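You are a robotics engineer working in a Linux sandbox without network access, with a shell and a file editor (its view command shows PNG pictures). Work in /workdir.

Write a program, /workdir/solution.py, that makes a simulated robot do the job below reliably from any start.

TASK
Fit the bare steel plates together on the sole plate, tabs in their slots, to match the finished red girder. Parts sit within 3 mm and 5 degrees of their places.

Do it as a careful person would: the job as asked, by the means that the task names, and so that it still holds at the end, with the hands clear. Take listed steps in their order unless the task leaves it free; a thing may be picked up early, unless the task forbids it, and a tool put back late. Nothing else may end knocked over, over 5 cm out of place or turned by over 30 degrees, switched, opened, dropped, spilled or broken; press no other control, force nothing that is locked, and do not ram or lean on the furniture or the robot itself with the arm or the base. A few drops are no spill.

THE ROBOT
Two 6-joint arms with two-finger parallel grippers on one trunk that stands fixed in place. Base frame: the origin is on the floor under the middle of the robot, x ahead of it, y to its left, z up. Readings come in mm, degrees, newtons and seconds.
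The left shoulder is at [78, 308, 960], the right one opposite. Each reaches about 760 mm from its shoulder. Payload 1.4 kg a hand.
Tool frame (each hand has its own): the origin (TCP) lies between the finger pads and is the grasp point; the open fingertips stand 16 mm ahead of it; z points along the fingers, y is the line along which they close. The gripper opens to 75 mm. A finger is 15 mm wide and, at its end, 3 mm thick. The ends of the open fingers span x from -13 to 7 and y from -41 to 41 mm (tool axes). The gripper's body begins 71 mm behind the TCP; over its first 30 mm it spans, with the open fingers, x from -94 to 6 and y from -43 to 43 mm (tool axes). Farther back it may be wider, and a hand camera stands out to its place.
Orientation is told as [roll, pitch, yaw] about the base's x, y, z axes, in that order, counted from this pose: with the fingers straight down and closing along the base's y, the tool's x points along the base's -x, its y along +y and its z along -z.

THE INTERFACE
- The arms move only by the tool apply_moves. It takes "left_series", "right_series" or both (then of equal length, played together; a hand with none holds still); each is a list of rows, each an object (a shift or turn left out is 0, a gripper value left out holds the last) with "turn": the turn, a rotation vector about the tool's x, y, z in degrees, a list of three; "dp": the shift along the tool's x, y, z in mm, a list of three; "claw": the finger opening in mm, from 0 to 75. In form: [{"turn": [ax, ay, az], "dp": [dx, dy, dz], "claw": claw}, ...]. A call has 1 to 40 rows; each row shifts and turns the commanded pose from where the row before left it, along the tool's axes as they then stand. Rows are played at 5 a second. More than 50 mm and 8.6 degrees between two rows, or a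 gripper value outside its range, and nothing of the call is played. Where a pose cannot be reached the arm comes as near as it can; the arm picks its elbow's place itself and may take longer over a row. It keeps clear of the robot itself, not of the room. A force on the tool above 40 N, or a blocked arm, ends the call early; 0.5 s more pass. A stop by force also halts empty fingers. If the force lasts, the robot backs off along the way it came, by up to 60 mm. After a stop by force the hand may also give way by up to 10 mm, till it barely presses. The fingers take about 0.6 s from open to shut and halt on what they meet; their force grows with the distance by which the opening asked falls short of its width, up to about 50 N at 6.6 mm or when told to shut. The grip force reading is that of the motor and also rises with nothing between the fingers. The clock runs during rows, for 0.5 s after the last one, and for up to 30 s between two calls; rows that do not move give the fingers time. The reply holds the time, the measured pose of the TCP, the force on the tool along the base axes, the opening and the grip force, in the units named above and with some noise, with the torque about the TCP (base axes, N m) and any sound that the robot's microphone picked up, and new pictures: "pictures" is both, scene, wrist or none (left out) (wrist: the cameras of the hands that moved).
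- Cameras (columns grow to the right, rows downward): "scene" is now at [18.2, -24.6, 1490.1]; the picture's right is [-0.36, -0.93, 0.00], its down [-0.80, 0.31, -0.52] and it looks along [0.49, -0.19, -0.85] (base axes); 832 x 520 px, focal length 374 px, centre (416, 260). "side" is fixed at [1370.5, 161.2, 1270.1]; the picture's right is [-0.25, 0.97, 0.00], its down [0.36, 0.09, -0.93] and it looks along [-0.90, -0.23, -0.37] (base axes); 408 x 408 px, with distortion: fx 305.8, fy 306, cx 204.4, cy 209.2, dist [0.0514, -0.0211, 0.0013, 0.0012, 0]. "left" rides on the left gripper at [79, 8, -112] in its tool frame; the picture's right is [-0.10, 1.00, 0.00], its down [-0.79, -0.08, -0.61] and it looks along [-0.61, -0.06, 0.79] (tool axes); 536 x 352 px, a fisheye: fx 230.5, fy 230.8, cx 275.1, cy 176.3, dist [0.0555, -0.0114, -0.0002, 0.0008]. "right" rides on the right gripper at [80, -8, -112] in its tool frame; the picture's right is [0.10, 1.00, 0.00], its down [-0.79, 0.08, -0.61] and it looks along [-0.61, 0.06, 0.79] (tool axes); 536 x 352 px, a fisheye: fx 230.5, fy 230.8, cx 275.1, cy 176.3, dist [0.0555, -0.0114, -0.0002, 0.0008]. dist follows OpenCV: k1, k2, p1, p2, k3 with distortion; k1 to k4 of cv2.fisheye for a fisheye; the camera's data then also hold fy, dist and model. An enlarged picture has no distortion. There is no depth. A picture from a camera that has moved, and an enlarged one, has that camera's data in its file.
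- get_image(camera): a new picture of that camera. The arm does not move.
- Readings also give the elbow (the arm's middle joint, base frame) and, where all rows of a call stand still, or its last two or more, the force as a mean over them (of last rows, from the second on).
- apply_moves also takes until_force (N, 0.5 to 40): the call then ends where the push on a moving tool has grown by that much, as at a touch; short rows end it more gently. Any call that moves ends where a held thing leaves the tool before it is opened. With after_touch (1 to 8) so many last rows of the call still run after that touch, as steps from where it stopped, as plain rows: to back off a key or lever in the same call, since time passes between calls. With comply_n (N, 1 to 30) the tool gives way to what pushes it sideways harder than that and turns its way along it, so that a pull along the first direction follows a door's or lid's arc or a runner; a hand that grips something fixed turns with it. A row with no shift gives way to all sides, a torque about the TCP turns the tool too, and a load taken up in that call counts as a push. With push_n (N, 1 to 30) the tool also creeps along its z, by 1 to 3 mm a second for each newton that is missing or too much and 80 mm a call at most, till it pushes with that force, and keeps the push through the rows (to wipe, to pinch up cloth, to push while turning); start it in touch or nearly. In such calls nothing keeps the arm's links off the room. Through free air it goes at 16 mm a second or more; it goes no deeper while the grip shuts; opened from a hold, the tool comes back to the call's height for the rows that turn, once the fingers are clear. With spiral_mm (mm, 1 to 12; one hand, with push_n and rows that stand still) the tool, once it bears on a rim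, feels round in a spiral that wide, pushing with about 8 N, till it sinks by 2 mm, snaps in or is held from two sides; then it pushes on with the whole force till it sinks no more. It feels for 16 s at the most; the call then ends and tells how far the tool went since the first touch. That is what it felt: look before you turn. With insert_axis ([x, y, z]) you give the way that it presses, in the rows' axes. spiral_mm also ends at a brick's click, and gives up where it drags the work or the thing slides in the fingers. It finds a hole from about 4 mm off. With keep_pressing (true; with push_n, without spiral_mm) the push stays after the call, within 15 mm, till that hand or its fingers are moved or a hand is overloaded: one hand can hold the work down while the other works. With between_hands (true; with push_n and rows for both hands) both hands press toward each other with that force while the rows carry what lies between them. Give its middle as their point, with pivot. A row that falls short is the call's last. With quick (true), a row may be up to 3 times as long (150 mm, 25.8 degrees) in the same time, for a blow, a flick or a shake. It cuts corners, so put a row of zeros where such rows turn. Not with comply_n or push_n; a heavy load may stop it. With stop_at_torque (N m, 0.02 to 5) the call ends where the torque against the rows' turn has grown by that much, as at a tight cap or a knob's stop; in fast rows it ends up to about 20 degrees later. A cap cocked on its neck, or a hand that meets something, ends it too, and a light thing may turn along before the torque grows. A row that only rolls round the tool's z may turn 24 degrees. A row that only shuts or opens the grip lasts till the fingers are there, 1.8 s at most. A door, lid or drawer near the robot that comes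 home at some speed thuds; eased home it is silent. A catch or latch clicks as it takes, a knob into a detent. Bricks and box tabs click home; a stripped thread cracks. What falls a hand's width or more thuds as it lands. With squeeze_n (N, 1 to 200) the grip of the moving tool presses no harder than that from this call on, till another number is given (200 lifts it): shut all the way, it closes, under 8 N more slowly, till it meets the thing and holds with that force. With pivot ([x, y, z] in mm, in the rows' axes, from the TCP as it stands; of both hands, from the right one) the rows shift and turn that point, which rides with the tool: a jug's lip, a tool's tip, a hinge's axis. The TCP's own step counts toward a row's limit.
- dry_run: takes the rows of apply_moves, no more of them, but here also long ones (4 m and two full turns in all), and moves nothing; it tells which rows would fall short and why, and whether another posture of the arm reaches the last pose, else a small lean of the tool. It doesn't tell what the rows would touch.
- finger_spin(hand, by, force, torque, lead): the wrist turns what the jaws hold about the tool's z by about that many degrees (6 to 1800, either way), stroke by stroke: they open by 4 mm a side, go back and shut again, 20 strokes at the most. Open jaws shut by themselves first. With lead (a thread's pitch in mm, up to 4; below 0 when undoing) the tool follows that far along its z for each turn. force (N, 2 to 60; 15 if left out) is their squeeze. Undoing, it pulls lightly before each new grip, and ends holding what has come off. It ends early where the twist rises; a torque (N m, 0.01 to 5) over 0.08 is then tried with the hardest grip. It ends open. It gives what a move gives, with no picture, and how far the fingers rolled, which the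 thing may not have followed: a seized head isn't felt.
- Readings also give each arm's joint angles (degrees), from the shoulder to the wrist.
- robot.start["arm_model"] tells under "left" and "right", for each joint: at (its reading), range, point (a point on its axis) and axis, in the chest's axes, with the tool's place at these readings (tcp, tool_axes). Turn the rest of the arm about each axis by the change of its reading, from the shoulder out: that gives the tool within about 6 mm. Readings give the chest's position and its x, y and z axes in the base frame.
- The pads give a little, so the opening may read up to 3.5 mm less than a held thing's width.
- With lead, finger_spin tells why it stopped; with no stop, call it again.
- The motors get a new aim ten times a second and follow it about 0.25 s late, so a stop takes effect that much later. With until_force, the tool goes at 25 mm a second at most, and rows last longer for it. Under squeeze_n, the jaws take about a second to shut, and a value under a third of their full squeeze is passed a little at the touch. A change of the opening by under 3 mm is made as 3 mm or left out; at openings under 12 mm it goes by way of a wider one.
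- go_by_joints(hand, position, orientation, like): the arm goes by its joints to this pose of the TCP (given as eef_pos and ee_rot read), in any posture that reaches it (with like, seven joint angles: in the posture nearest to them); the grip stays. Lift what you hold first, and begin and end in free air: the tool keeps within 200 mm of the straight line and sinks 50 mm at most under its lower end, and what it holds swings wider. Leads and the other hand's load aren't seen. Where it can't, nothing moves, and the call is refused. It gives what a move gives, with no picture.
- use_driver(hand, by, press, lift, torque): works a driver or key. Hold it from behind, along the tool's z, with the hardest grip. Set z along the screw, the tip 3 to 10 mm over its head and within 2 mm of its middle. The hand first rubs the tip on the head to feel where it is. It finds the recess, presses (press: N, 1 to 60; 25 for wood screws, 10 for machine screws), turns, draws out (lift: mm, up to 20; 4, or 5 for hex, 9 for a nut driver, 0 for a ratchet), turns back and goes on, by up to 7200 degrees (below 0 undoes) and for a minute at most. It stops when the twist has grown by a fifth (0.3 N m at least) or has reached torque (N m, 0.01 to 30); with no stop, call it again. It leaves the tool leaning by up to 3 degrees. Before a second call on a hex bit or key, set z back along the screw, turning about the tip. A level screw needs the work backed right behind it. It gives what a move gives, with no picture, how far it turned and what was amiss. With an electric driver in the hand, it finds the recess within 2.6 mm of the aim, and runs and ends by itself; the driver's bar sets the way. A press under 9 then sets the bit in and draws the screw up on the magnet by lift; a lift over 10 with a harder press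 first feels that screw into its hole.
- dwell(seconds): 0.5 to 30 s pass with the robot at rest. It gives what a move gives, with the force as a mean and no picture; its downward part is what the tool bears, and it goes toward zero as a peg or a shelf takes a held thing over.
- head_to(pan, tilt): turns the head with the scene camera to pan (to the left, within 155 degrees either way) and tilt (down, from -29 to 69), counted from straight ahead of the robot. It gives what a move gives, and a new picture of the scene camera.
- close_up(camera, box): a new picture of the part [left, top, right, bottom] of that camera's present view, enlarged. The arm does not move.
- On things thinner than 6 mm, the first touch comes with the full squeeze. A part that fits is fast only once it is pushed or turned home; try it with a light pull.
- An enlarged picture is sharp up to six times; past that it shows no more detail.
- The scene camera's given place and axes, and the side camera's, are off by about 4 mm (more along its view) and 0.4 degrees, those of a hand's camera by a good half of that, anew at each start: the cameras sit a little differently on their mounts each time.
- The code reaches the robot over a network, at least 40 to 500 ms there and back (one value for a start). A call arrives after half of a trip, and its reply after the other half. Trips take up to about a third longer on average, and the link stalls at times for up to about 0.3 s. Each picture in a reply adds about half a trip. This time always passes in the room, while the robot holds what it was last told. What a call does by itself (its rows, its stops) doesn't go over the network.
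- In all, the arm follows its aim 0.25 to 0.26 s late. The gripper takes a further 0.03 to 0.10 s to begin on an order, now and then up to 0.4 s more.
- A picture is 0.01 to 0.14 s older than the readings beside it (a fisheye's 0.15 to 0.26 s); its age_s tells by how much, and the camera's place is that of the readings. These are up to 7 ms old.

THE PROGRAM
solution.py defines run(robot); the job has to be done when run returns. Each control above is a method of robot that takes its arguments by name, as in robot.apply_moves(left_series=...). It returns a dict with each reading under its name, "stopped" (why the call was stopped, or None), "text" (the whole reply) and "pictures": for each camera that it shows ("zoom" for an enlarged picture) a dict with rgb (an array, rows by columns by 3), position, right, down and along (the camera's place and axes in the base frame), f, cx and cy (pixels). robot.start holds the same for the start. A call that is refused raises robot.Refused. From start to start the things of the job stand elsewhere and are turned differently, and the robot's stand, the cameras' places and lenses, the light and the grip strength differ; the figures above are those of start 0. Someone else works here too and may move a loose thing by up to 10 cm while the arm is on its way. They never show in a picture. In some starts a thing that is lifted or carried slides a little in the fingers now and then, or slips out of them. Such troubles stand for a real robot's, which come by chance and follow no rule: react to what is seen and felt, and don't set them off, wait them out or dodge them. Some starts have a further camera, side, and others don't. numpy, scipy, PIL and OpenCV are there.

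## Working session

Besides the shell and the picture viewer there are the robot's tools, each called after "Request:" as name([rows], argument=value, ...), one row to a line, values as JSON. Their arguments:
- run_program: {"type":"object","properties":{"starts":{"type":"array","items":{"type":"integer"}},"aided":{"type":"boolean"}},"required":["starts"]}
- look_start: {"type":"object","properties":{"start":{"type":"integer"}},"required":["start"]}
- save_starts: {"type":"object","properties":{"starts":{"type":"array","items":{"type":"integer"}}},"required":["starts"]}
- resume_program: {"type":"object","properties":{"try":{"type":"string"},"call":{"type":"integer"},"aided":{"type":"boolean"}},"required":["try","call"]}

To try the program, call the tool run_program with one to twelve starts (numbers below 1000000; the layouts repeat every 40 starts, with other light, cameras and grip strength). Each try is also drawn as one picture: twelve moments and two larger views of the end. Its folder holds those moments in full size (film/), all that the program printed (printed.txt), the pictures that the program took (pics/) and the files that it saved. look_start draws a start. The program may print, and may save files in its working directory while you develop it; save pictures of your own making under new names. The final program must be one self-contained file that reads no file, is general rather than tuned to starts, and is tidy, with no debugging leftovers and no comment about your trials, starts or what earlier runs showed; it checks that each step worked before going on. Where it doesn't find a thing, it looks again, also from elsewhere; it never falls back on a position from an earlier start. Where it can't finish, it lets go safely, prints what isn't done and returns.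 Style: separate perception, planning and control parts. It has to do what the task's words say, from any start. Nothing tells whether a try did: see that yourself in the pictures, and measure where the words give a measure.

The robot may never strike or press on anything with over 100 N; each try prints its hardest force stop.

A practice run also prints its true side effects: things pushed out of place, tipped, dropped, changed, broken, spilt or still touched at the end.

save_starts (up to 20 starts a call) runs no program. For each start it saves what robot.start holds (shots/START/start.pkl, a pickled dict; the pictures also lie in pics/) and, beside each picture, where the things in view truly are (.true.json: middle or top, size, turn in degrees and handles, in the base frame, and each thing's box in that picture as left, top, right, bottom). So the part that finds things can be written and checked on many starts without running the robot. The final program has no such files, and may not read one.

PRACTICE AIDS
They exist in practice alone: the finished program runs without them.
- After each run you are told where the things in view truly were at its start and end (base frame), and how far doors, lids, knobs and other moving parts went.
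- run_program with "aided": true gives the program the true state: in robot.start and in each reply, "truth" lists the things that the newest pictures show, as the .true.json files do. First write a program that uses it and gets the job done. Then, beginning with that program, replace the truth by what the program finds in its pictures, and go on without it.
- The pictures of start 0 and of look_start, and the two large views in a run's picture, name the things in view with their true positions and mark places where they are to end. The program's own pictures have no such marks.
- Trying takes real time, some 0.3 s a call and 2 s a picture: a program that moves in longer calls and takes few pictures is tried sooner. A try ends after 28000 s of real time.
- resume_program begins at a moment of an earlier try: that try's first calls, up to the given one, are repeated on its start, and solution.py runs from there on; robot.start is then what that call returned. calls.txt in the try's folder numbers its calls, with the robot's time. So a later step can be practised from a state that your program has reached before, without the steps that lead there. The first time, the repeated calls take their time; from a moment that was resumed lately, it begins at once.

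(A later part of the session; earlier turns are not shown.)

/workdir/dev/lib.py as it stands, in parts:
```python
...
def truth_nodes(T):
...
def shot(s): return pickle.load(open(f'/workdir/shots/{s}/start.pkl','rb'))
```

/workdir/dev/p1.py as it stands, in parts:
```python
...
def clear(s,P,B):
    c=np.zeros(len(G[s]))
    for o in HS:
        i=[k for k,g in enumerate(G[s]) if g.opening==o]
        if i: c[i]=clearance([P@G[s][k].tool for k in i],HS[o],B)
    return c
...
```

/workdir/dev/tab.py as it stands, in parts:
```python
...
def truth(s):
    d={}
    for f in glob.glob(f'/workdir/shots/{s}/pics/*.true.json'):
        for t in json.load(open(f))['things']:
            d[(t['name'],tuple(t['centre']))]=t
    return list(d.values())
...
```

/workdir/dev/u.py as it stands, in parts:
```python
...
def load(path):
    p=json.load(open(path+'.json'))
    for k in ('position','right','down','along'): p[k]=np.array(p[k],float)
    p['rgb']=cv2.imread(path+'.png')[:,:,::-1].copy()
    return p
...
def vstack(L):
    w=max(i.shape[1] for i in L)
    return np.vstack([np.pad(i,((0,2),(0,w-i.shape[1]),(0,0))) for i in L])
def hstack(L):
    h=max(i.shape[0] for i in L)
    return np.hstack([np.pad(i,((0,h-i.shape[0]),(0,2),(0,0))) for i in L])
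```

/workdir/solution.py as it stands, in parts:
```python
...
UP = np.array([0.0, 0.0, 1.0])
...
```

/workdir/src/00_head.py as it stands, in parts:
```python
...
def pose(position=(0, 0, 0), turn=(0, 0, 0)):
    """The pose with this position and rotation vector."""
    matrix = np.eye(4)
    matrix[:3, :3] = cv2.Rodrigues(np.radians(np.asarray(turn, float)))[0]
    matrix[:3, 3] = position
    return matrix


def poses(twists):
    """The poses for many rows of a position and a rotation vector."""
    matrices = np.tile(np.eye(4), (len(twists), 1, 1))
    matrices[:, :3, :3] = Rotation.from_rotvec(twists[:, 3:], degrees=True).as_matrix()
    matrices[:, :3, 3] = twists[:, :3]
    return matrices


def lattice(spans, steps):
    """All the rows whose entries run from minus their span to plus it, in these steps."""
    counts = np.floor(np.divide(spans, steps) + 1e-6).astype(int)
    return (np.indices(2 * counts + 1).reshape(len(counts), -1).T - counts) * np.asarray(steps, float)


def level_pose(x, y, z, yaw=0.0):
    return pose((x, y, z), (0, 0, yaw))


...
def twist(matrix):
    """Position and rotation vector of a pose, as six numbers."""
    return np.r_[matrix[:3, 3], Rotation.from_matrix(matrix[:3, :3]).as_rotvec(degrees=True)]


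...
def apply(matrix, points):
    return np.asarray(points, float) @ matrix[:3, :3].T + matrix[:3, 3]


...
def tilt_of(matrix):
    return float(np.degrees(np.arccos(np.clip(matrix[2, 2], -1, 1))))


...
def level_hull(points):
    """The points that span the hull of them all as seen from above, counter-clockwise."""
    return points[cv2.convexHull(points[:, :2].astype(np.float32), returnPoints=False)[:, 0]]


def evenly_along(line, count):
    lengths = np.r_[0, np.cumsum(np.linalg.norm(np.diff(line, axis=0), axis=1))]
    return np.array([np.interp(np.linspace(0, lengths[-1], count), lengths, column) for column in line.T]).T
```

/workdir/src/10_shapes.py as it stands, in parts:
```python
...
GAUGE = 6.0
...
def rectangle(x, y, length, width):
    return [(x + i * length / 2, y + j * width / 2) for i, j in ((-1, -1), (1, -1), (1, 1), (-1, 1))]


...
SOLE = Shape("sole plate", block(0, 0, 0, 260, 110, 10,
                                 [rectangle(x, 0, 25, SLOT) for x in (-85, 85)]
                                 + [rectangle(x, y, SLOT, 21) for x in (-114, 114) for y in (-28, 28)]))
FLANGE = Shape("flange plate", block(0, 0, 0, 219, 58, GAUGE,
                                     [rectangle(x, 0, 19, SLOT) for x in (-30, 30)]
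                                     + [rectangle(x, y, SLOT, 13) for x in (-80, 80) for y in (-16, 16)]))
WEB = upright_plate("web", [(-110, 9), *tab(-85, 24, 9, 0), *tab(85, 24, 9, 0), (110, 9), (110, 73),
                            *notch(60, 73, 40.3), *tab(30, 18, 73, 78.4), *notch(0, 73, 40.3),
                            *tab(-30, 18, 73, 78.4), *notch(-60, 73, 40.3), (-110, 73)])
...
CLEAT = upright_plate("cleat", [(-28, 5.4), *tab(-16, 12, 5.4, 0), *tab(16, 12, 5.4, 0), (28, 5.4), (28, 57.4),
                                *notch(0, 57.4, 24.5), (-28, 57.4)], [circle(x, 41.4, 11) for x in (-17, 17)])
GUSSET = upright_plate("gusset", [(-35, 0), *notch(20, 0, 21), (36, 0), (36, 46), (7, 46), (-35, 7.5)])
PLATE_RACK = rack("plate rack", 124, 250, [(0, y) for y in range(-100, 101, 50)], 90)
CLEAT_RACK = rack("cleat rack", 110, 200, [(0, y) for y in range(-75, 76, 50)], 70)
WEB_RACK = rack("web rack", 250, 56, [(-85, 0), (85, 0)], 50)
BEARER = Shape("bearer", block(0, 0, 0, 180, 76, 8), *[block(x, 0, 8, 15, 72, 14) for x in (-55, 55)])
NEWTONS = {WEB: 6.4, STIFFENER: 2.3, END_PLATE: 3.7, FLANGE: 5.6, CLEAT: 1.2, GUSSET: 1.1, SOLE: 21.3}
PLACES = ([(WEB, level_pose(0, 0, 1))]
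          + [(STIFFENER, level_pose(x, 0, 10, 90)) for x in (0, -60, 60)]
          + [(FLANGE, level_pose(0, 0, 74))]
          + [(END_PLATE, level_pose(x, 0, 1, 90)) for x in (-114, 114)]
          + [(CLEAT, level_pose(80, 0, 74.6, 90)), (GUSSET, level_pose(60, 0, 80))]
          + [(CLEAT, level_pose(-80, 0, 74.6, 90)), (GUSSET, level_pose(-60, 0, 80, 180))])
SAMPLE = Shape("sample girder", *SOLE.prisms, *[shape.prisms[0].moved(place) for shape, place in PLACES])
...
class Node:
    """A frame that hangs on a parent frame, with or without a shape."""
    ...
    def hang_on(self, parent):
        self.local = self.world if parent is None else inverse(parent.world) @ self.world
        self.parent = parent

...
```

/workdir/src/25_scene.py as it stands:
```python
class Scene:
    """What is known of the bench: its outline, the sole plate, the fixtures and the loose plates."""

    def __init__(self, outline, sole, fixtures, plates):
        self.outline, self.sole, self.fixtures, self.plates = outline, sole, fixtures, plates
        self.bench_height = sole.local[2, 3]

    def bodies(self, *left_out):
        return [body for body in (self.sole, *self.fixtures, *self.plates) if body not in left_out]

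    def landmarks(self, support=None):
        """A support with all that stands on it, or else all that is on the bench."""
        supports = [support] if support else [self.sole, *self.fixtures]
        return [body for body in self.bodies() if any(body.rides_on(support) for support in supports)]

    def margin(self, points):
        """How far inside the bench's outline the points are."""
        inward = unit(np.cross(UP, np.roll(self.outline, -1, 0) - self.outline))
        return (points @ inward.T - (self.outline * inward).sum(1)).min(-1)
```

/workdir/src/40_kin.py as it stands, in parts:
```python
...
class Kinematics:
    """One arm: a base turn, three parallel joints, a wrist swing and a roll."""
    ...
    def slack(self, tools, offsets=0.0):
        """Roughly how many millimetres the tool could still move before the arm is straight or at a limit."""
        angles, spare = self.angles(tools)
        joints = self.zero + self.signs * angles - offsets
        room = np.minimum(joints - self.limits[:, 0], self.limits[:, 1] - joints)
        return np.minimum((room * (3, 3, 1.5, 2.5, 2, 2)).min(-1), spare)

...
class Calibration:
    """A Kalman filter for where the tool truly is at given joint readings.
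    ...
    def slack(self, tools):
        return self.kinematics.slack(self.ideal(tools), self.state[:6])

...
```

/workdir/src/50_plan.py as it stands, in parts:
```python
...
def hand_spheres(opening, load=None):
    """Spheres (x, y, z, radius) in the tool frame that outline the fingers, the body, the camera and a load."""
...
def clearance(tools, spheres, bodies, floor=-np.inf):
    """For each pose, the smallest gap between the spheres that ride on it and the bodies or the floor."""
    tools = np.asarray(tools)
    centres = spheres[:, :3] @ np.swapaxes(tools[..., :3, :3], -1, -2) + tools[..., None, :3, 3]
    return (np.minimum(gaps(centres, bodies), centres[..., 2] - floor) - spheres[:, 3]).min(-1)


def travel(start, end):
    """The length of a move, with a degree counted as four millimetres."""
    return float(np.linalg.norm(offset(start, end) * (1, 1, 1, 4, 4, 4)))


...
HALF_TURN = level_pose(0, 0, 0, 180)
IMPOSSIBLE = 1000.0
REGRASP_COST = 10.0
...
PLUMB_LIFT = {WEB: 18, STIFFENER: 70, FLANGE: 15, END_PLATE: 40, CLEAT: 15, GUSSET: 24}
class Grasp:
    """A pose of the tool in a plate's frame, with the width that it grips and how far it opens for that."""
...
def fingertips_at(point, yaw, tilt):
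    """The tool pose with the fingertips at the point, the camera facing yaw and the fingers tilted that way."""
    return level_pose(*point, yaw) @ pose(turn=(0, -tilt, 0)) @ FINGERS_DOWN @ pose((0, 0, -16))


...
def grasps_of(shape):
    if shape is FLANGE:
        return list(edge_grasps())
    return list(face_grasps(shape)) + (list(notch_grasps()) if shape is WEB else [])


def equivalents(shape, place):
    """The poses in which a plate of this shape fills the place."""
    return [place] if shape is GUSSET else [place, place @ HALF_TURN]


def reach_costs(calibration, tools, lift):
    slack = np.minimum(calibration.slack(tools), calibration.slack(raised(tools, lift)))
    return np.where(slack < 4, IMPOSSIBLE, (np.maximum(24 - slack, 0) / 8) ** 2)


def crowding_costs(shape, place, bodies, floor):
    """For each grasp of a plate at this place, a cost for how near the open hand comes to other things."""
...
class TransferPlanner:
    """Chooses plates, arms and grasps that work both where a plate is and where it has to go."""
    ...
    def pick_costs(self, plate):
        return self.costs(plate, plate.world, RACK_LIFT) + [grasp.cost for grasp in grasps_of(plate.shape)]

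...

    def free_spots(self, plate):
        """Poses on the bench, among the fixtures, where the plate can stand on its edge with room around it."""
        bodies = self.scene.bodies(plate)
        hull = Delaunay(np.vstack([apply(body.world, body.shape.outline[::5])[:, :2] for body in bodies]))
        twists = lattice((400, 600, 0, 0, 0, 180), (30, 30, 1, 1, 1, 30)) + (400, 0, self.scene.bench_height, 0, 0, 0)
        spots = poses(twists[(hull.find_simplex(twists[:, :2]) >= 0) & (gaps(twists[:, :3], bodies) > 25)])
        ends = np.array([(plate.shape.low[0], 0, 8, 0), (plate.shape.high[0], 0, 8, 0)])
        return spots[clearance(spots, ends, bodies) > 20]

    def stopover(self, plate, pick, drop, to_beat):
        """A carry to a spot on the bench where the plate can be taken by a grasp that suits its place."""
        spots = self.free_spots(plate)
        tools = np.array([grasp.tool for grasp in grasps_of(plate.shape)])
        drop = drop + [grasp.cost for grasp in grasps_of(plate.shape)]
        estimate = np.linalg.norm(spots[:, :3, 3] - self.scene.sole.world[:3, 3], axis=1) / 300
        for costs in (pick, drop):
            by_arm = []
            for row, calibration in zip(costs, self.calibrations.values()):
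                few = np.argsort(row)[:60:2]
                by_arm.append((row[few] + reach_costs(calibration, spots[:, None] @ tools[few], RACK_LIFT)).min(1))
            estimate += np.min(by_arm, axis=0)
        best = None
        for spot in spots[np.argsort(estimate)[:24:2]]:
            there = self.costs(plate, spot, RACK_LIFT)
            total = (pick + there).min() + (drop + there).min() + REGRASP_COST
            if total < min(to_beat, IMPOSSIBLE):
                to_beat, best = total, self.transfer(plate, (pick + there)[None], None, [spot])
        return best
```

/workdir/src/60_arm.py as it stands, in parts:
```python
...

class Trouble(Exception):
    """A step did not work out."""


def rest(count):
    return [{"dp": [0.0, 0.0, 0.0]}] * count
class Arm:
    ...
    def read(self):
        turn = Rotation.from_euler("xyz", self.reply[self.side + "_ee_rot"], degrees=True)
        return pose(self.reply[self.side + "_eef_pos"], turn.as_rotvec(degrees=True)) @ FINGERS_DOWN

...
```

```bash
cd /workdir/dev; cat e6.py | head -30; cat t1.py; python3 - <<'EOF'
p='../src/50_plan.py';s=open(p).read()
s=s.replace('''def travel(start, end):''','''class FloorPlan:
    """How much room each point of the bench has from the bench's edge and from the footprints of some bodies."""

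    CORNER = np.array([0, -1000])

    def __init__(self, outline, bodies):
        free = np.zeros((2000, 1300), np.uint8)
        footprints = [level_hull(apply(body.world, body.shape.points)) for body in bodies]
        for polygon in (outline, *footprints):
            cv2.fillConvexPoly(free, np.round(polygon[:, :2] - self.CORNER).astype(np.int32), int(polygon is outline))
        self.field = cv2.distanceTransform(free, cv2.DIST_L2, 5)

    def room(self, places, points):
        """For each pose, the least room that any of the points riding on it has."""
        flat = points @ np.swapaxes(places[..., :2, :3], -1, -2) + (places[..., None, :2, 3] - self.CORNER + 0.5)
        cells = np.clip(flat, 0, np.array(self.field.shape[::-1]) - 1).astype(int)
        return self.field[cells[..., 1], cells[..., 0]].min(-1)


def travel(start, end):''')
a=s.index('    def free_spots');b=s.index('    def stopover')
s=s[:a]+'''    def free_spots(self, plate):
        """Poses on the bench where the plate can stand on its edge with room around it."""
        twists = lattice((300, 600, 0, 0, 0, 180), (30, 30, 1, 1, 1, 30)) + (450, 0, self.scene.bench_height, 0, 0, 0)
        spots = poses(twists[twists[:, 5] < 180])
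        foot = np.linspace(plate.shape.low, plate.shape.high, 5) * (1, 0, 0)
        return spots[FloorPlan(self.scene.outline, self.scene.bodies(plate)).room(spots, foot) > 24]

'''+s[b:]
open(p,'w').write(s)
p='../src/25_scene.py';s=open(p).read();s=s[:s.index('    def margin')].rstrip('\n')+'\n\n\n';open(p,'w').write(s)
EOF
cat > ../src/55_site.py <<'EOF'
# ---------------------------------------------------------------------------
# Planning: sliding the sole plate to where the arms reach all its places
# ---------------------------------------------------------------------------

BENCH_FRICTION = 0.4
STROKE_COST = 5.0
STROKE_LENGTHS = np.cumsum(np.linspace(4, 15, 22))
SOLE_RIM = evenly_along(np.c_[rectangle(0, 0, 260, 110) * 2, np.zeros(8)][:5], 149)


def sole_grasps():
    """Pinches of the sole plate between one of its slots and its rim, by their point."""
    tilts = (15, 28, 36, 42)
    for i, j in itertools.product((-1, 1), repeat=2):
        for point, yaw, width in (((123.75 * i, 28 * j, 4), 90, 12.5), ((85 * i, 29.25 * j, 4), 0, 51.5)):
            yield point, [Grasp(fingertips_at(point, yaw + turn, tilt) @ pose((2, 0, 0)), width, width + 4.5,
                                ((tilt - 20) / 18) ** 2) for turn in (0, 180) for tilt in tilts]


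def slide(point, headings, relief):
    """How the sole plate moves, in its own axes, when it is pulled at a point by a hand that bears relief newtons.

    Gives its shift and its turn for a millimetre of the point's way, and the force that this takes.
    """
    weight = NEWTONS[SOLE] - relief
    centre = -np.multiply(point, (1, 1, 0)) * relief / weight
    lever, radius = np.multiply(point, (1, 1, 0)) - centre, 78 - 3.5 * relief
    turn = np.cross(lever, headings) / (radius ** 2 + lever @ lever)
    shift = headings - np.cross(turn, lever)
    force = BENCH_FRICTION * weight * shift / np.linalg.norm(shift + radius * turn, axis=-1, keepdims=True)
    return shift - np.cross(turn, centre), np.degrees(turn), force + UP * relief


@functools.cache
def stroke_table(point, relief):
    """The sole plate's poses along straight pulls of the point in all directions, from where it lies."""
    headings = poses(np.outer(np.arange(0, 360, 12.0), (0, 0, 0, 0, 0, 1)))[:, :3, 0]
    table = [np.tile(np.eye(4), (len(headings), 1, 1))]
    for step in np.diff(STROKE_LENGTHS, prepend=0):
        shift, turn, _ = slide(point, np.einsum("nk,nkj->nj", headings, table[-1][:, :3, :3]), relief)
        table.append(table[-1] @ poses(step * np.hstack([shift, turn])))
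    return np.stack(table[1:], 1)


class Stroke:
    """One pull of the sole plate: the arm, its grasp and relief, the plate's path, and the stroke before."""

    def __init__(self, side, grasp, point, relief, path, previous):
        self.side, self.grasp, self.point, self.relief, self.path = side, grasp, point, relief, path
        self.first = previous.first if previous else self
        self.cost = STROKE_COST + grasp.cost + STROKE_LENGTHS[len(path) - 1] / 100 + (previous.cost if previous else 0)


class SitePlanner:
    """Rates poses of the sole plate by how well the girder can be built there, and finds strokes to a good one."""

    def __init__(self, planner):
        self.scene, self.calibrations = planner.scene, planner.calibrations
        self.floor_plan = FloorPlan(self.scene.outline, self.scene.bodies(self.scene.sole))
        grid = lattice((220, 150, 0, 0, 0, 90), (10, 15, 1, 1, 1, 7.5)) + (480, *self.scene.sole.local[1:3, 3], 0, 0, 0)
        sites = np.concatenate([batch[self.is_free(batch)] for batch in np.array_split(poses(grid), 20)])
        trial_sites = sites[::len(sites) // 90 + 1]
        trial_sites = np.concatenate([trial_sites, trial_sites @ HALF_TURN])
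        picks = {plate: planner.pick_costs(plate) for plate in self.scene.plates}
        self.options = [self.options_for(index, picks, trial_sites) for index in range(len(PLACES))]
        costs = self.costs(sites)
        best = np.argsort(costs)[:400:2]
        self.targets, self.target_costs = sites[best], costs[best]

    def is_free(self, sites):
        return self.floor_plan.room(sites, SOLE_RIM) > 3

    def options_for(self, index, picks, trial_sites):
        """For each arm, the tool poses that serve a place best at some site, and their cost for each plate."""
        shape, place = PLACES[index]
        built = [Node(SOLE)] + [Node(*earlier) for earlier in PLACES[:index]]
        grasps, variants = grasps_of(shape), equivalents(shape, place)
        tools = np.array([variant @ grasp.tool for variant in variants for grasp in grasps])
        crowding = np.hstack([crowding_costs(shape, variant, built, BEARER.high[2] + GAUGE) for variant in variants])
        regrasp = REGRASP_COST + np.array([grasp.cost for grasp in grasps])
        options = []
        for arm, calibration in enumerate(self.calibrations.values()):
            fixed = crowding + [np.tile(np.minimum(pick[arm], pick.min() + regrasp), len(variants)) - pick.min()
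                                for plate, pick in picks.items() if plate.shape is shape]
            kept = np.flatnonzero(fixed.min(0) < IMPOSSIBLE / 2)
            totals = fixed[:, None, kept] + reach_costs(calibration, trial_sites[:, None] @ tools[kept], PLUMB_LIFT[shape])
            kept = kept[np.unique(totals.argmin(-1)[totals.min(-1) < totals.min() + IMPOSSIBLE + 200])]
            options.append((calibration, tools[kept], fixed[:, kept]))
        return options

    def one_way_costs(self, sites):
        tables = {}
        for (shape, _), options in zip(PLACES, self.options):
            by_arm = [(fixed[:, None] + reach_costs(calibration, sites[:, None] @ tools, PLUMB_LIFT[shape])).min(-1)
                      for calibration, tools, fixed in options]
            tables.setdefault(shape, []).append(np.min(by_arm, axis=0))
        return sum(np.min([sum(row[i] for row, i in zip(table, order))
                           for order in itertools.permutations(range(len(table)))], axis=0) for table in tables.values())

    def costs(self, sites):
        return np.hstack([np.minimum(self.one_way_costs(batch), self.one_way_costs(batch @ HALF_TURN))
                          for batch in np.array_split(sites, len(sites) // 500 + 1)])

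    def prospects(self, sites):
        """For each site, the cost of a good site nearby and of the way there."""
        def ends(places):
            return [(places[:, :2, 3] + reach * places[:, :2, 0]) @ (1, 1j) for reach in (-125, 125)]

        (a, b), (c, d) = [end[:, None] for end in ends(sites)], ends(self.targets)
        return (self.target_costs + np.minimum(abs(a - c) + abs(b - d), abs(a - d) + abs(b - c)) / 5).min(1)

    def hand_is_clear(self, sites, grasp):
        spheres = hand_spheres(grasp.opening)
        return clearance(sites @ grasp.tool, spheres[spheres[:, 2] < -5], self.scene.bodies(self.scene.sole),
                         self.scene.bench_height).min() > 5

    def strokes_from(self, site, previous=None):
        for point, grasps in sole_grasps():
            holds = [(side, grasp) for grasp in sorted(grasps, key=lambda grasp: grasp.cost) for side in self.calibrations
                     if self.calibrations[side].slack(site @ grasp.tool) > 8 and self.hand_is_clear(site, grasp)]
            for relief in (8, 0) if holds else ():
                paths = site @ stroke_table(point, relief)
                wanted = np.logical_and.accumulate(self.is_free(paths), 1)
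                for side, grasp in holds:
                    reached = np.logical_and.accumulate(self.calibrations[side].slack(paths @ grasp.tool) > 8, 1)
                    for heading, step in np.argwhere(wanted & reached):
                        yield Stroke(side, grasp, point, relief, paths[heading, :step + 1], previous)
                    wanted &= ~reached

    def promising(self, strokes, grain, count):
        """The strokes with the best prospects, no two of which end within about grain of each other."""
        ends = np.array([stroke.path[-1] for stroke in strokes])
        ratings = np.hstack([self.prospects(batch) for batch in np.array_split(ends, len(ends) // 2000 + 1)])
        order = np.argsort(ratings + [stroke.cost for stroke in strokes])
        cells = np.round(np.c_[ends[order, :2, 3], 125 * ends[order, :2, 0]] / grain)
        chosen = (strokes[i] for i in order[np.sort(np.unique(cells, axis=0, return_index=True)[1])][:10 * count])
        return list(itertools.islice((s for s in chosen if self.hand_is_clear(s.path[::-4], s.grasp)), count))

    def next_stroke(self):
        """The first stroke of the best plan, or None if the sole plate is best left where it is."""
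        site = self.scene.sole.local
        best, best_cost = None, self.costs(site[None])[0]
        DBG('now',best_cost,'target',self.target_costs[0],twist(self.targets[0]))
        strokes = list(self.strokes_from(site))
        for depth in range(1, 6):
            if not strokes or best_cost < self.target_costs[0] + (STROKE_COST + 1) * depth:
                break
            finalists = self.promising(strokes, 5, 100)
            for stroke, cost in zip(finalists, self.costs(np.array([site] + [s.path[-1] for s in finalists]))[1:]):
                if stroke.cost + cost < best_cost:
                    best, best_cost = stroke.first, stroke.cost + cost
            DBG('depth',depth,best_cost)
            strokes = [after for stroke in self.promising(strokes, 25, 14) for after in self.strokes_from(stroke.path[-1], stroke)]
        return best


EOF
cat > t2.py <<'EOF'
import lib
from lib import *
from tab import truth
D=[];lib.DBG=lambda *a:D.append(' '.join(str(np.round(x,0)) if not isinstance(x,str) else x for x in a))
def scene_of(s):
    N=truth_nodes(truth(s));by=lambda s:[n for n in N if n.shape is s][0];w=by(WEB).local[:2,3]
    fx=[by(s) for s in (WEB_RACK,CLEAT_RACK,PLATE_RACK,BEARER)]+[Node(SAMPLE,level_pose(w[0]+200,w[1]+290,740,-102))]
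    pl=[n for n in N if n not in fx and n.shape is not SOLE]
    for n in pl: n.hang_on(by({WEB:WEB_RACK,FLANGE:BEARER,CLEAT:CLEAT_RACK,GUSSET:CLEAT_RACK}.get(n.shape,PLATE_RACK)))
    return Scene(np.c_[rectangle(w[0]+50,w[1]+240,640,1100),[740]*4],by(SOLE),fx,pl)
if __name__=='__main__':
  for s in map(int,sys.argv[1:]):
    sc=scene_of(s);st=shot(s);pl=TransferPlanner(sc,{h:Calibration(Kinematics(st,h)) for h in ('left','right')})
    t=time.time();sp=SitePlanner(pl);print(s,'init %.1fs'%(time.time()-t),twist(sc.sole.local)[[0,1,5]],[sum(len(o[1]) for o in O) for O in sp.options])
    for k in range(7):
        t=time.time();D.clear();S=sp.next_stroke();print('   %.1fs'%(time.time()-t),' | '.join(D))
        if S is None: break
        sc.sole.local=S.path[-1];print('      ->',S.side,S.point,S.relief,'tilt %.0f'%(180-tilt_of(S.grasp.tool)),'len %.0f'%STROKE_LENGTHS[len(S.path)-1],twist(sc.sole.local)[[0,1,5]].round())
EOF
cat tab.py | head -12
```

```text
def main(robot,L,R,N):
    sole=[n for n in N if n.shape is SOLE][0];web=[n for n in N if n.shape is WEB][0];wr=[n for n in N if n.shape is WEB_RACK][0];a=R
    sync(a,a.read())
    S=sole.local
    if apply(S,(100,0,0))[1]>S[1,3]: sole.local=S=S@HALF_TURN
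    tilt=[t for t in range(0,50,5) if a.kinematics.slack(raised(S@fingertips_at((123.75,-28,6),90,t),20))>15][0];P('tilt',tilt)
    rel=fingertips_at((123.75,-28,6),90,tilt)@pose((5,0,0));G=S@rel
    jgo(a,pose((-40,0,90))@G);P('cal',calibrate_mount(a.view(FINGER_BOX),a.opening),a.camera.local[:3,3]-a.given_mount[:3,3]);a.grip(17)
    look(a,N,None,7);a.move(raised(G,12));servo(a,N,raised(G,12),[sole])
    tip=np.array([-3,0,16.])
    a.move(raised(G,2),speed=15);a.move(G,force=-2*UP,point=tip);look(a,N,[sole]);a.grip(0);look(a,N,[sole])
    rel=inverse(S)@a.hand.local;r=apply(rel,tip)*(1,1,0)
    for k in range(6):
        v=np.array([-5.,0,0]);rows=[];S=sole.local
        for i in range(5):
            u=v@S[:3,:3];c2=78.**2;V=(c2*u+r*(r@u))/(c2+r@r);w=np.cross(r,u)[2]/(c2+r@r)
            f=8.5*V/np.sqrt(V@V+c2*w*w);S=S@pose(V,(0,0,np.degrees(w)))
            rows+=a.rows_toward(S@rel,60,S[:3,:3]@f-2*UP,tip)
        a.play(rows+rest(2))
        v=look(a,N,[n for n in N if n is not sole]);sole.local=level_pose(*(a.hand.local@inverse(rel))[:2,3],740,yaw_of(a.hand.local@inverse(rel)))
        F=Fit([v],[sole],N,{sole:(10,10,.01,.01,.01,5)});P('   sole',twist(sole.local),'plan',twist(S),F.support(),f)
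    a.relax();a.grip(17);a.move(raised(a.hand.local,25),speed=30)
    # web by its notches
    tilt=[t for t in range(20,60,5) if a.kinematics.slack(raised(web.local@fingertips_at((-30,0,60),90,t),35))>15][0];P('tilt',tilt)
    G=web.local@fingertips_at((-30,0,60),90,tilt)@pose((3,0,0))
    a.grip(55);jgo(a,raised(a.hand.local,110),pose((-40,0,70))@G);look(a,N,None,4);a.move(raised(G,25));servo(a,N,raised(G,25),[web,wr])
    a.move(raised(G,13),speed=20);look(a,N,[web,wr]);a.move(G,speed=20);a.move(G,force=-1.5*UP,point=tip);look(a,N,[web,wr]);a.grip(0);look(a,N,[web,wr]);a.view(FINGER_BOX)
    web.hang_on(a.hand);a.load=web;G=a.hand.local
    a.move(G);a.move(raised(G,15),speed=20);a.move(raised(G,35),speed=20);look(a,N)
    jgo(a,pose((-40,0,80))@G,pose((-120,150,80))@G);look(a,N,None,3);robot.get_image(camera='scene')
from lib import *
import os;os.chdir('/tmp');exec(open('/workdir/dev/base2.py').read())
from tab import truth
for st in (36,1):
    scene=truth_scene(truth(st));C={h:Calibration(Kinematics(shot(st),h)) for h in('left','right')};pl=TransferPlanner(scene,C)
    for i,(shape,place) in enumerate(PLACES):
        while True:
            t=time.time();T=pl.next_transfer([p for p in scene.plates if p.shape is shape and p.parent is not scene.sole],[p for s,p in PLACES[i:] if s is shape])
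            if T is None: print('NO',shape.name);break
            t1=time.time();c=C[T.side];a=raised(T.plate.world@T.grasp.tool,28);b=above(c,T.target.world@T.grasp.tool,90)
            r=plan_route(c,a,b,hand_spheres(6,Node(shape,inverse(T.grasp.tool))),scene.bodies(T.plate),740)
            print(shape.name,T.side,desc(T.grasp.tool),T.grasp.width,'sole' if T.target.parent else twist(T.target.local),'%.1fs %.1fs'%(t1-t,time.time()-t1),(c.tool(r[0])-a)[:3,3],(c.tool(r[1])-b)[:3,3])
            T.plate.parent,T.plate.local=T.target.parent,T.target.local
            if T.target.parent: break
import json,glob,pickle
def truth(s):
    d={}
    for f in glob.glob(f'/workdir/shots/{s}/pics/*.true.json'):
        for t in json.load(open(f))['things']:
            d[(t['name'],tuple(t['centre']))]=t
    return list(d.values())
if __name__=='__main__':
  for s in range(40):
    T=truth(s)
    st=pickle.load(open(f'shots/{s}/start.pkl','rb'))
    ab={'sole plate':'SOLE','slotted web':'W','stiffener':'S','girder end plate':'E','flange plate':'F','purlin cleat':'C','slotted gusset':'G'}
```

```bash
cd /workdir/dev; python3 - <<'EOF'
p='../src/50_plan.py';s=open(p).read()
s=s.replace("return np.where(slack < 4, IMPOSSIBLE, (np.maximum(24 - slack, 0) / 8) ** 2)","return np.where(slack < 2, IMPOSSIBLE - 10 * slack, (np.maximum(24 - slack, 0) / 9) ** 2 + 2 * np.maximum(7 - slack, 0))")
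open(p,'w').write(s)
p='../src/60_arm.py';s=open(p).read()
s=s.replace('''class Trouble(Exception):
    """A step did not work out."""


''','');open(p,'w').write(s)
EOF
/usr/bin/time -v python3 t2.py 0 5 36 2>&1 | grep -vE "^\s+(Average|Page|Swaps|File|Socket|Signals|Vol|Invol|Major|Minor|Exit|Percent|System|Command)"
```

```text
bash: line 84: /usr/bin/time: No such file or directory
```

```bash
cd /workdir/dev; echo 'import resource;print("MB",resource.getrusage(0).ru_maxrss//1024)' >> t2.py; python3 t2.py 0 5 36 2>&1
```

```text
0 init 12.9s [ 615. -201. -180.] [48, 51, 51, 51, 61, 27, 27, 75, 23, 73, 19]
   8.5s now 7987.0 target 13.0 [ 440. -141.  740.    0.    0.  -90.] | depth 1 65.0 | depth 2 29.0
      -> right (123.75, 28, 4) 0 tilt 15 len 194 [ 601. -130.  120.]
   5.3s now 1330.0 target 13.0 [ 440. -141.  740.    0.    0.  -90.] | depth 1 22.0
      -> right (-123.75, 28, 4) 8 tilt 28 len 139 [ 541. -130.   84.]
   0.3s now 15.0 target 13.0 [ 440. -141.  740.    0.    0.  -90.]
5 init 18.9s [624.  58. -73.] [62, 50, 50, 49, 55, 28, 26, 82, 21, 83, 17]
   12.4s now 1259.0 target 21.0 [440.  58. 740.   0.   0. -90.] | depth 1 43.0 | depth 2 40.0 | depth 3 40.0
      -> right (123.75, -28, 4) 8 tilt 36 len 139 [ 559.   17. -107.]
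   3.9s now 39.0 target 21.0 [440.  58. 740.   0.   0. -90.] | depth 1 33.0
      -> left (-123.75, 28, 4) 8 tilt 28 len 39 [537.   0. -99.]
   0.3s now 27.0 target 21.0 [440.  58. 740.   0.   0. -90.]
36 init 18.7s [ 434. -100.  -77.] [55, 62, 58, 59, 58, 29, 35, 81, 32, 77, 22]
   0.6s now 11.0 target 11.0 [420. -70. 740.   0.   0. -68.]
MB 310
```

```bash
cd /workdir/dev; python3 - <<'EOF'
p='../src/55_site.py';s=open(p).read()
s=s.replace("SOLE_RIM = evenly_along(np.c_[rectangle(0, 0, 260, 110) * 2, np.zeros(8)][:5], 149)","SOLE_FOOTPRINT = np.vstack([evenly_along(np.c_[rectangle(0, 0, 260, 110) * 2, np.zeros(8)][:5], 149), np.zeros(3)])").replace("SOLE_RIM","SOLE_FOOTPRINT")
s=s.replace('''            totals = fixed[:, None, kept] + reach_costs(calibration, trial_sites[:, None] @ tools[kept], PLUMB_LIFT[shape])
''','''            totals = fixed[:, None, kept] + [reach_costs(calibration, site @ tools[kept], PLUMB_LIFT[shape])
                                             for site in trial_sites]
''')
open(p,'w').write(s)
EOF
export OMP_NUM_THREADS=1 OPENBLAS_NUM_THREADS=1; (python3 t2.py $(seq 0 2 39) > /tmp/t2a.txt 2>&1 & python3 t2.py $(seq 1 2 39) > /tmp/t2b.txt 2>&1; wait); cat /tmp/t2a.txt /tmp/t2b.txt | awk '/init/{if(l)print l" || "last; l=$1" "$3; n=0} /now/{last=$3" tgt "$5; if(n==0)l=l" c0="$3; n++} /->/{sub(/.*\) /,""); l=l" | "$0} /MB/{print} END{print l" || "last}' | sed 's/  */ /g; s/\.0//g' | sort -n
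```

```text
0 16.4s c0=7921 | 0 tilt 15 len 194 [ 601. -130. 120.] | 8 tilt 28 len 139 [ 541. -130. 84.] || 16 tgt 16
MB 246
MB 254
1 19s c0=11 || 11 tgt 11
2 15.5s c0=5248 | 8 tilt 28 len 152 [ 583. -121. 59.] | 8 tilt 42 len 83 [ 535. -128. 85.] || 18 tgt 18
3 16.2s c0=1247 | 0 tilt 15 len 115 [ 564. -148. -114.] | 8 tilt 28 len 39 [ 547. -144. -101.] || 18 tgt 19
4 17.6s c0=1174 | 8 tilt 28 len 115 [534. -36. 87.] || 16 tgt 14
5 15.2s c0=1259 | 8 tilt 36 len 139 [ 559. 17. -107.] | 8 tilt 28 len 39 [537. 0. -99.] || 27 tgt 27
6 17.4s c0=34 | 0 tilt 28 len 19 [ 526. -113. -16.] | 0 tilt 15 len 115 [506. -56. -55.] | 0 tilt 28 len 115 [452. -28. -88.] || 12 tgt 12
7 16.8s c0=14 || 14 tgt 12
8 17.7s c0=2464 | 8 tilt 36 len 180 [ 471. 15. -119.] || 14 tgt 11
9 19.3s c0=58 | 8 tilt 28 len 104 [ 546. 5. -101.] || 27 tgt 26
10 18s c0=37 | 8 tilt 28 len 93 [511. -47. -92.] || 14 tgt 14
11 15.7s c0=23 | 0 tilt 15 len 166 [ 526. -101. -94.] || 13 tgt 11
12 15.6s c0=37 | 0 tilt 15 len 127 [ 509. -114. -95.] || 13 tgt 13
13 15.1s c0=1156 | 8 tilt 28 len 73 [549. -54. 82.] || 26 tgt 26
14 17.4s c0=52 | 0 tilt 36 len 139 [453. -33. 90.] || 13 tgt 12
15 15.9s c0=1177 | 0 tilt 15 len 93 [ 572. -80. -117.] | 8 tilt 28 len 83 [537. -88. -96.] || 19 tgt 19
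16 18.3s c0=3539 | 8 tilt 15 len 104 [554. -90. 68.] | 0 tilt 28 len 39 [537. -95. 82.] || 19 tgt 19
17 17.4s c0=13 || 13 tgt 11
18 16.4s c0=2790 | 8 tilt 28 len 104 [ 556. -123. 79.] || 17 tgt 16
19 16s c0=1278 | 8 tilt 28 len 115 [ 548. -44. -104.] || 26 tgt 25
20 14.8s c0=1188 | 8 tilt 28 len 115 [547. -26. 84.] || 26 tgt 25
21 16.9s c0=3434 | 8 tilt 28 len 166 [ 563. -124. 63.] | 8 tilt 28 len 64 [ 536. -139. 85.] || 18 tgt 18
22 19.4s c0=47 | 8 tilt 15 len 47 [478. 16. -81.] || 13 tgt 12
23 17.4s c0=4522 | 0 tilt 15 len 152 [ 553. -132. 121.] | 0 tilt 15 len 104 [ 508. -117. 84.] || 13 tgt 13
24 16.9s c0=12 || 12 tgt 11
25 20.2s c0=45 | 8 tilt 28 len 152 [ 535. -4. -101.] | 0 tilt 15 len 25 [524. -5. -91.] || 16 tgt 14
26 19.7s c0=14 || 14 tgt 13
27 17.6s c0=1159 | 8 tilt 15 len 19 [ 574. 17. -103.] | 8 tilt 28 len 73 [537. -28. -90.] || 18 tgt 14
28 14s c0=29 | 8 tilt 36 len 55 [ 559. -122. -97.] || 17 tgt 14
29 16.3s c0=48 | 8 tilt 15 len 55 [507. -70. -79.] || 13 tgt 12
30 11.5s c0=1617 | 8 tilt 28 len 152 [556. -90. 72.] | 8 tilt 28 len 47 [537. -90. 84.] || 19 tgt 19
31 11s c0=31 | 0 tilt 15 len 93 [453. -28. 92.] || 12 tgt 12
32 11.3s c0=1156 | 8 tilt 15 len 73 [ 565. -153. -107.] || 22 tgt 18
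33 11.8s c0=56 | 8 tilt 15 len 73 [525. -3. 89.] || 16 tgt 13
34 11.5s c0=1199 | 8 tilt 15 len 64 [503. -76. 100.] || 14 tgt 14
35 12.7s c0=13 || 13 tgt 11
36 13.3s c0=11 || 11 tgt 11
37 12.4s c0=1096 | 0 tilt 28 len 32 [ 642. -10. -147.] | 8 tilt 28 len 139 [ 570. -98. -116.] | 8 tilt 28 len 73 [540. -91. -97.] || 19 tgt 19
38 12.2s c0=1620 | 8 tilt 15 len 104 [ 551. -124. 78.] || 19 tgt 18
39 13.8s c0=12 || 12 tgt 12
```

```bash
cd /workdir/dev; cat > v5.py <<'EOF'
from lib import *
L=pickle.load(open(f'../runs/011_start36/log.pkl','rb'))
idx=[i for i,l in enumerate(L) if l['tag']=='pic' and l['pic'].get('model')!='fisheye'][2:]
ims=[]
for k in (0,1,5,7,8,4):
    i=idx[k];g=lambda im:(255*(im/255.)**.7).astype(np.uint8)
    ims.append(np.hstack([g(L[i-1]['pic']['rgb'])[:,60:480],g(L[i]['pic']['rgb'])[:,110:430]]))
cv2.imwrite('../v/a.png',np.vstack([np.hstack(ims[i:i+2]) for i in (0,2,4)])[...,::-1])
EOF
python3 v5.py
```

```text
Traceback (most recent call last):
  File "/workdir/dev/v5.py", line 7, in <module>
    ims.append(np.hstack([g(L[i-1]['pic']['rgb'])[:,60:480],g(L[i]['pic']['rgb'])[:,110:430]]))
               ~~~~~~~~~^^^^^^^^^^^^^^^^^^^^^^^^^^^^^^^^^^^^^^^^^^^^^^^^^^^^^^^^^^^^^^^^^^^^^^
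ValueError: all the input array dimensions except for the concatenation axis must match exactly, but along dimension 0, the array at index 0 has size 352 and the array at index 1 has size 536
```

View /workdir/v/a.png

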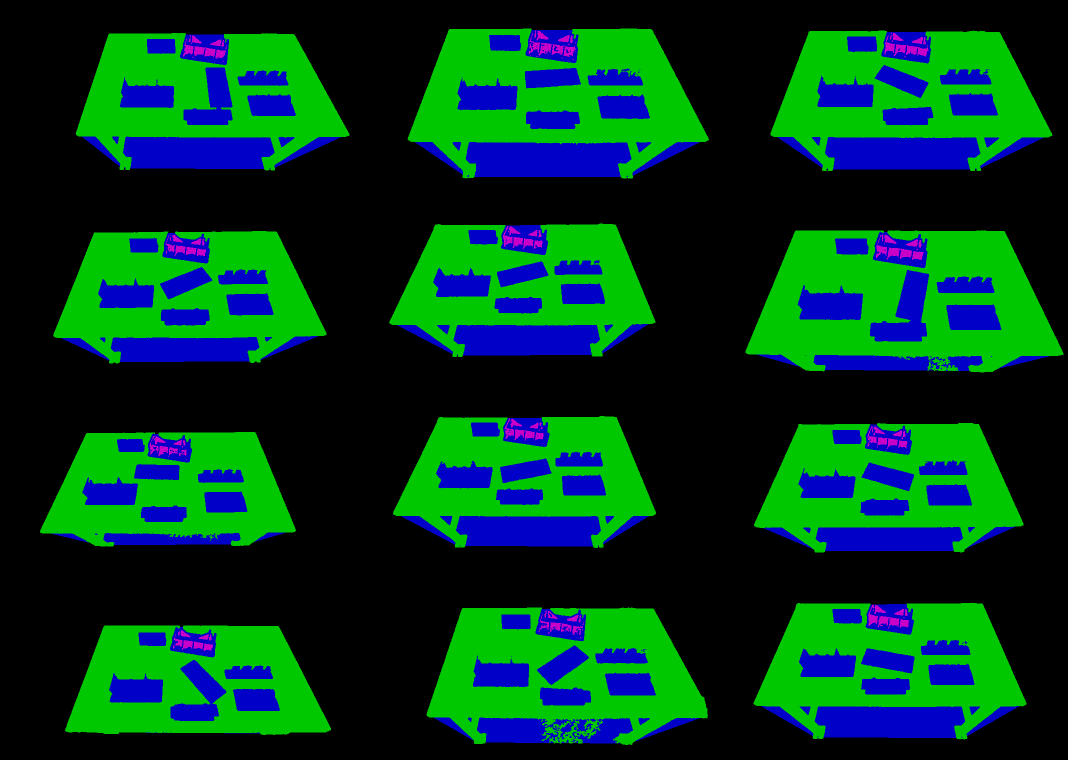

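```bash
cd /workdir/dev; sed -i "s/g(L\[i\]\['pic'\]\['rgb'\])\[:,110:430\]/cv2.resize(g(L[i]['pic']['rgb']),(352,352))/" v5.py; python3 v5.py
```

```text
(no output)
```

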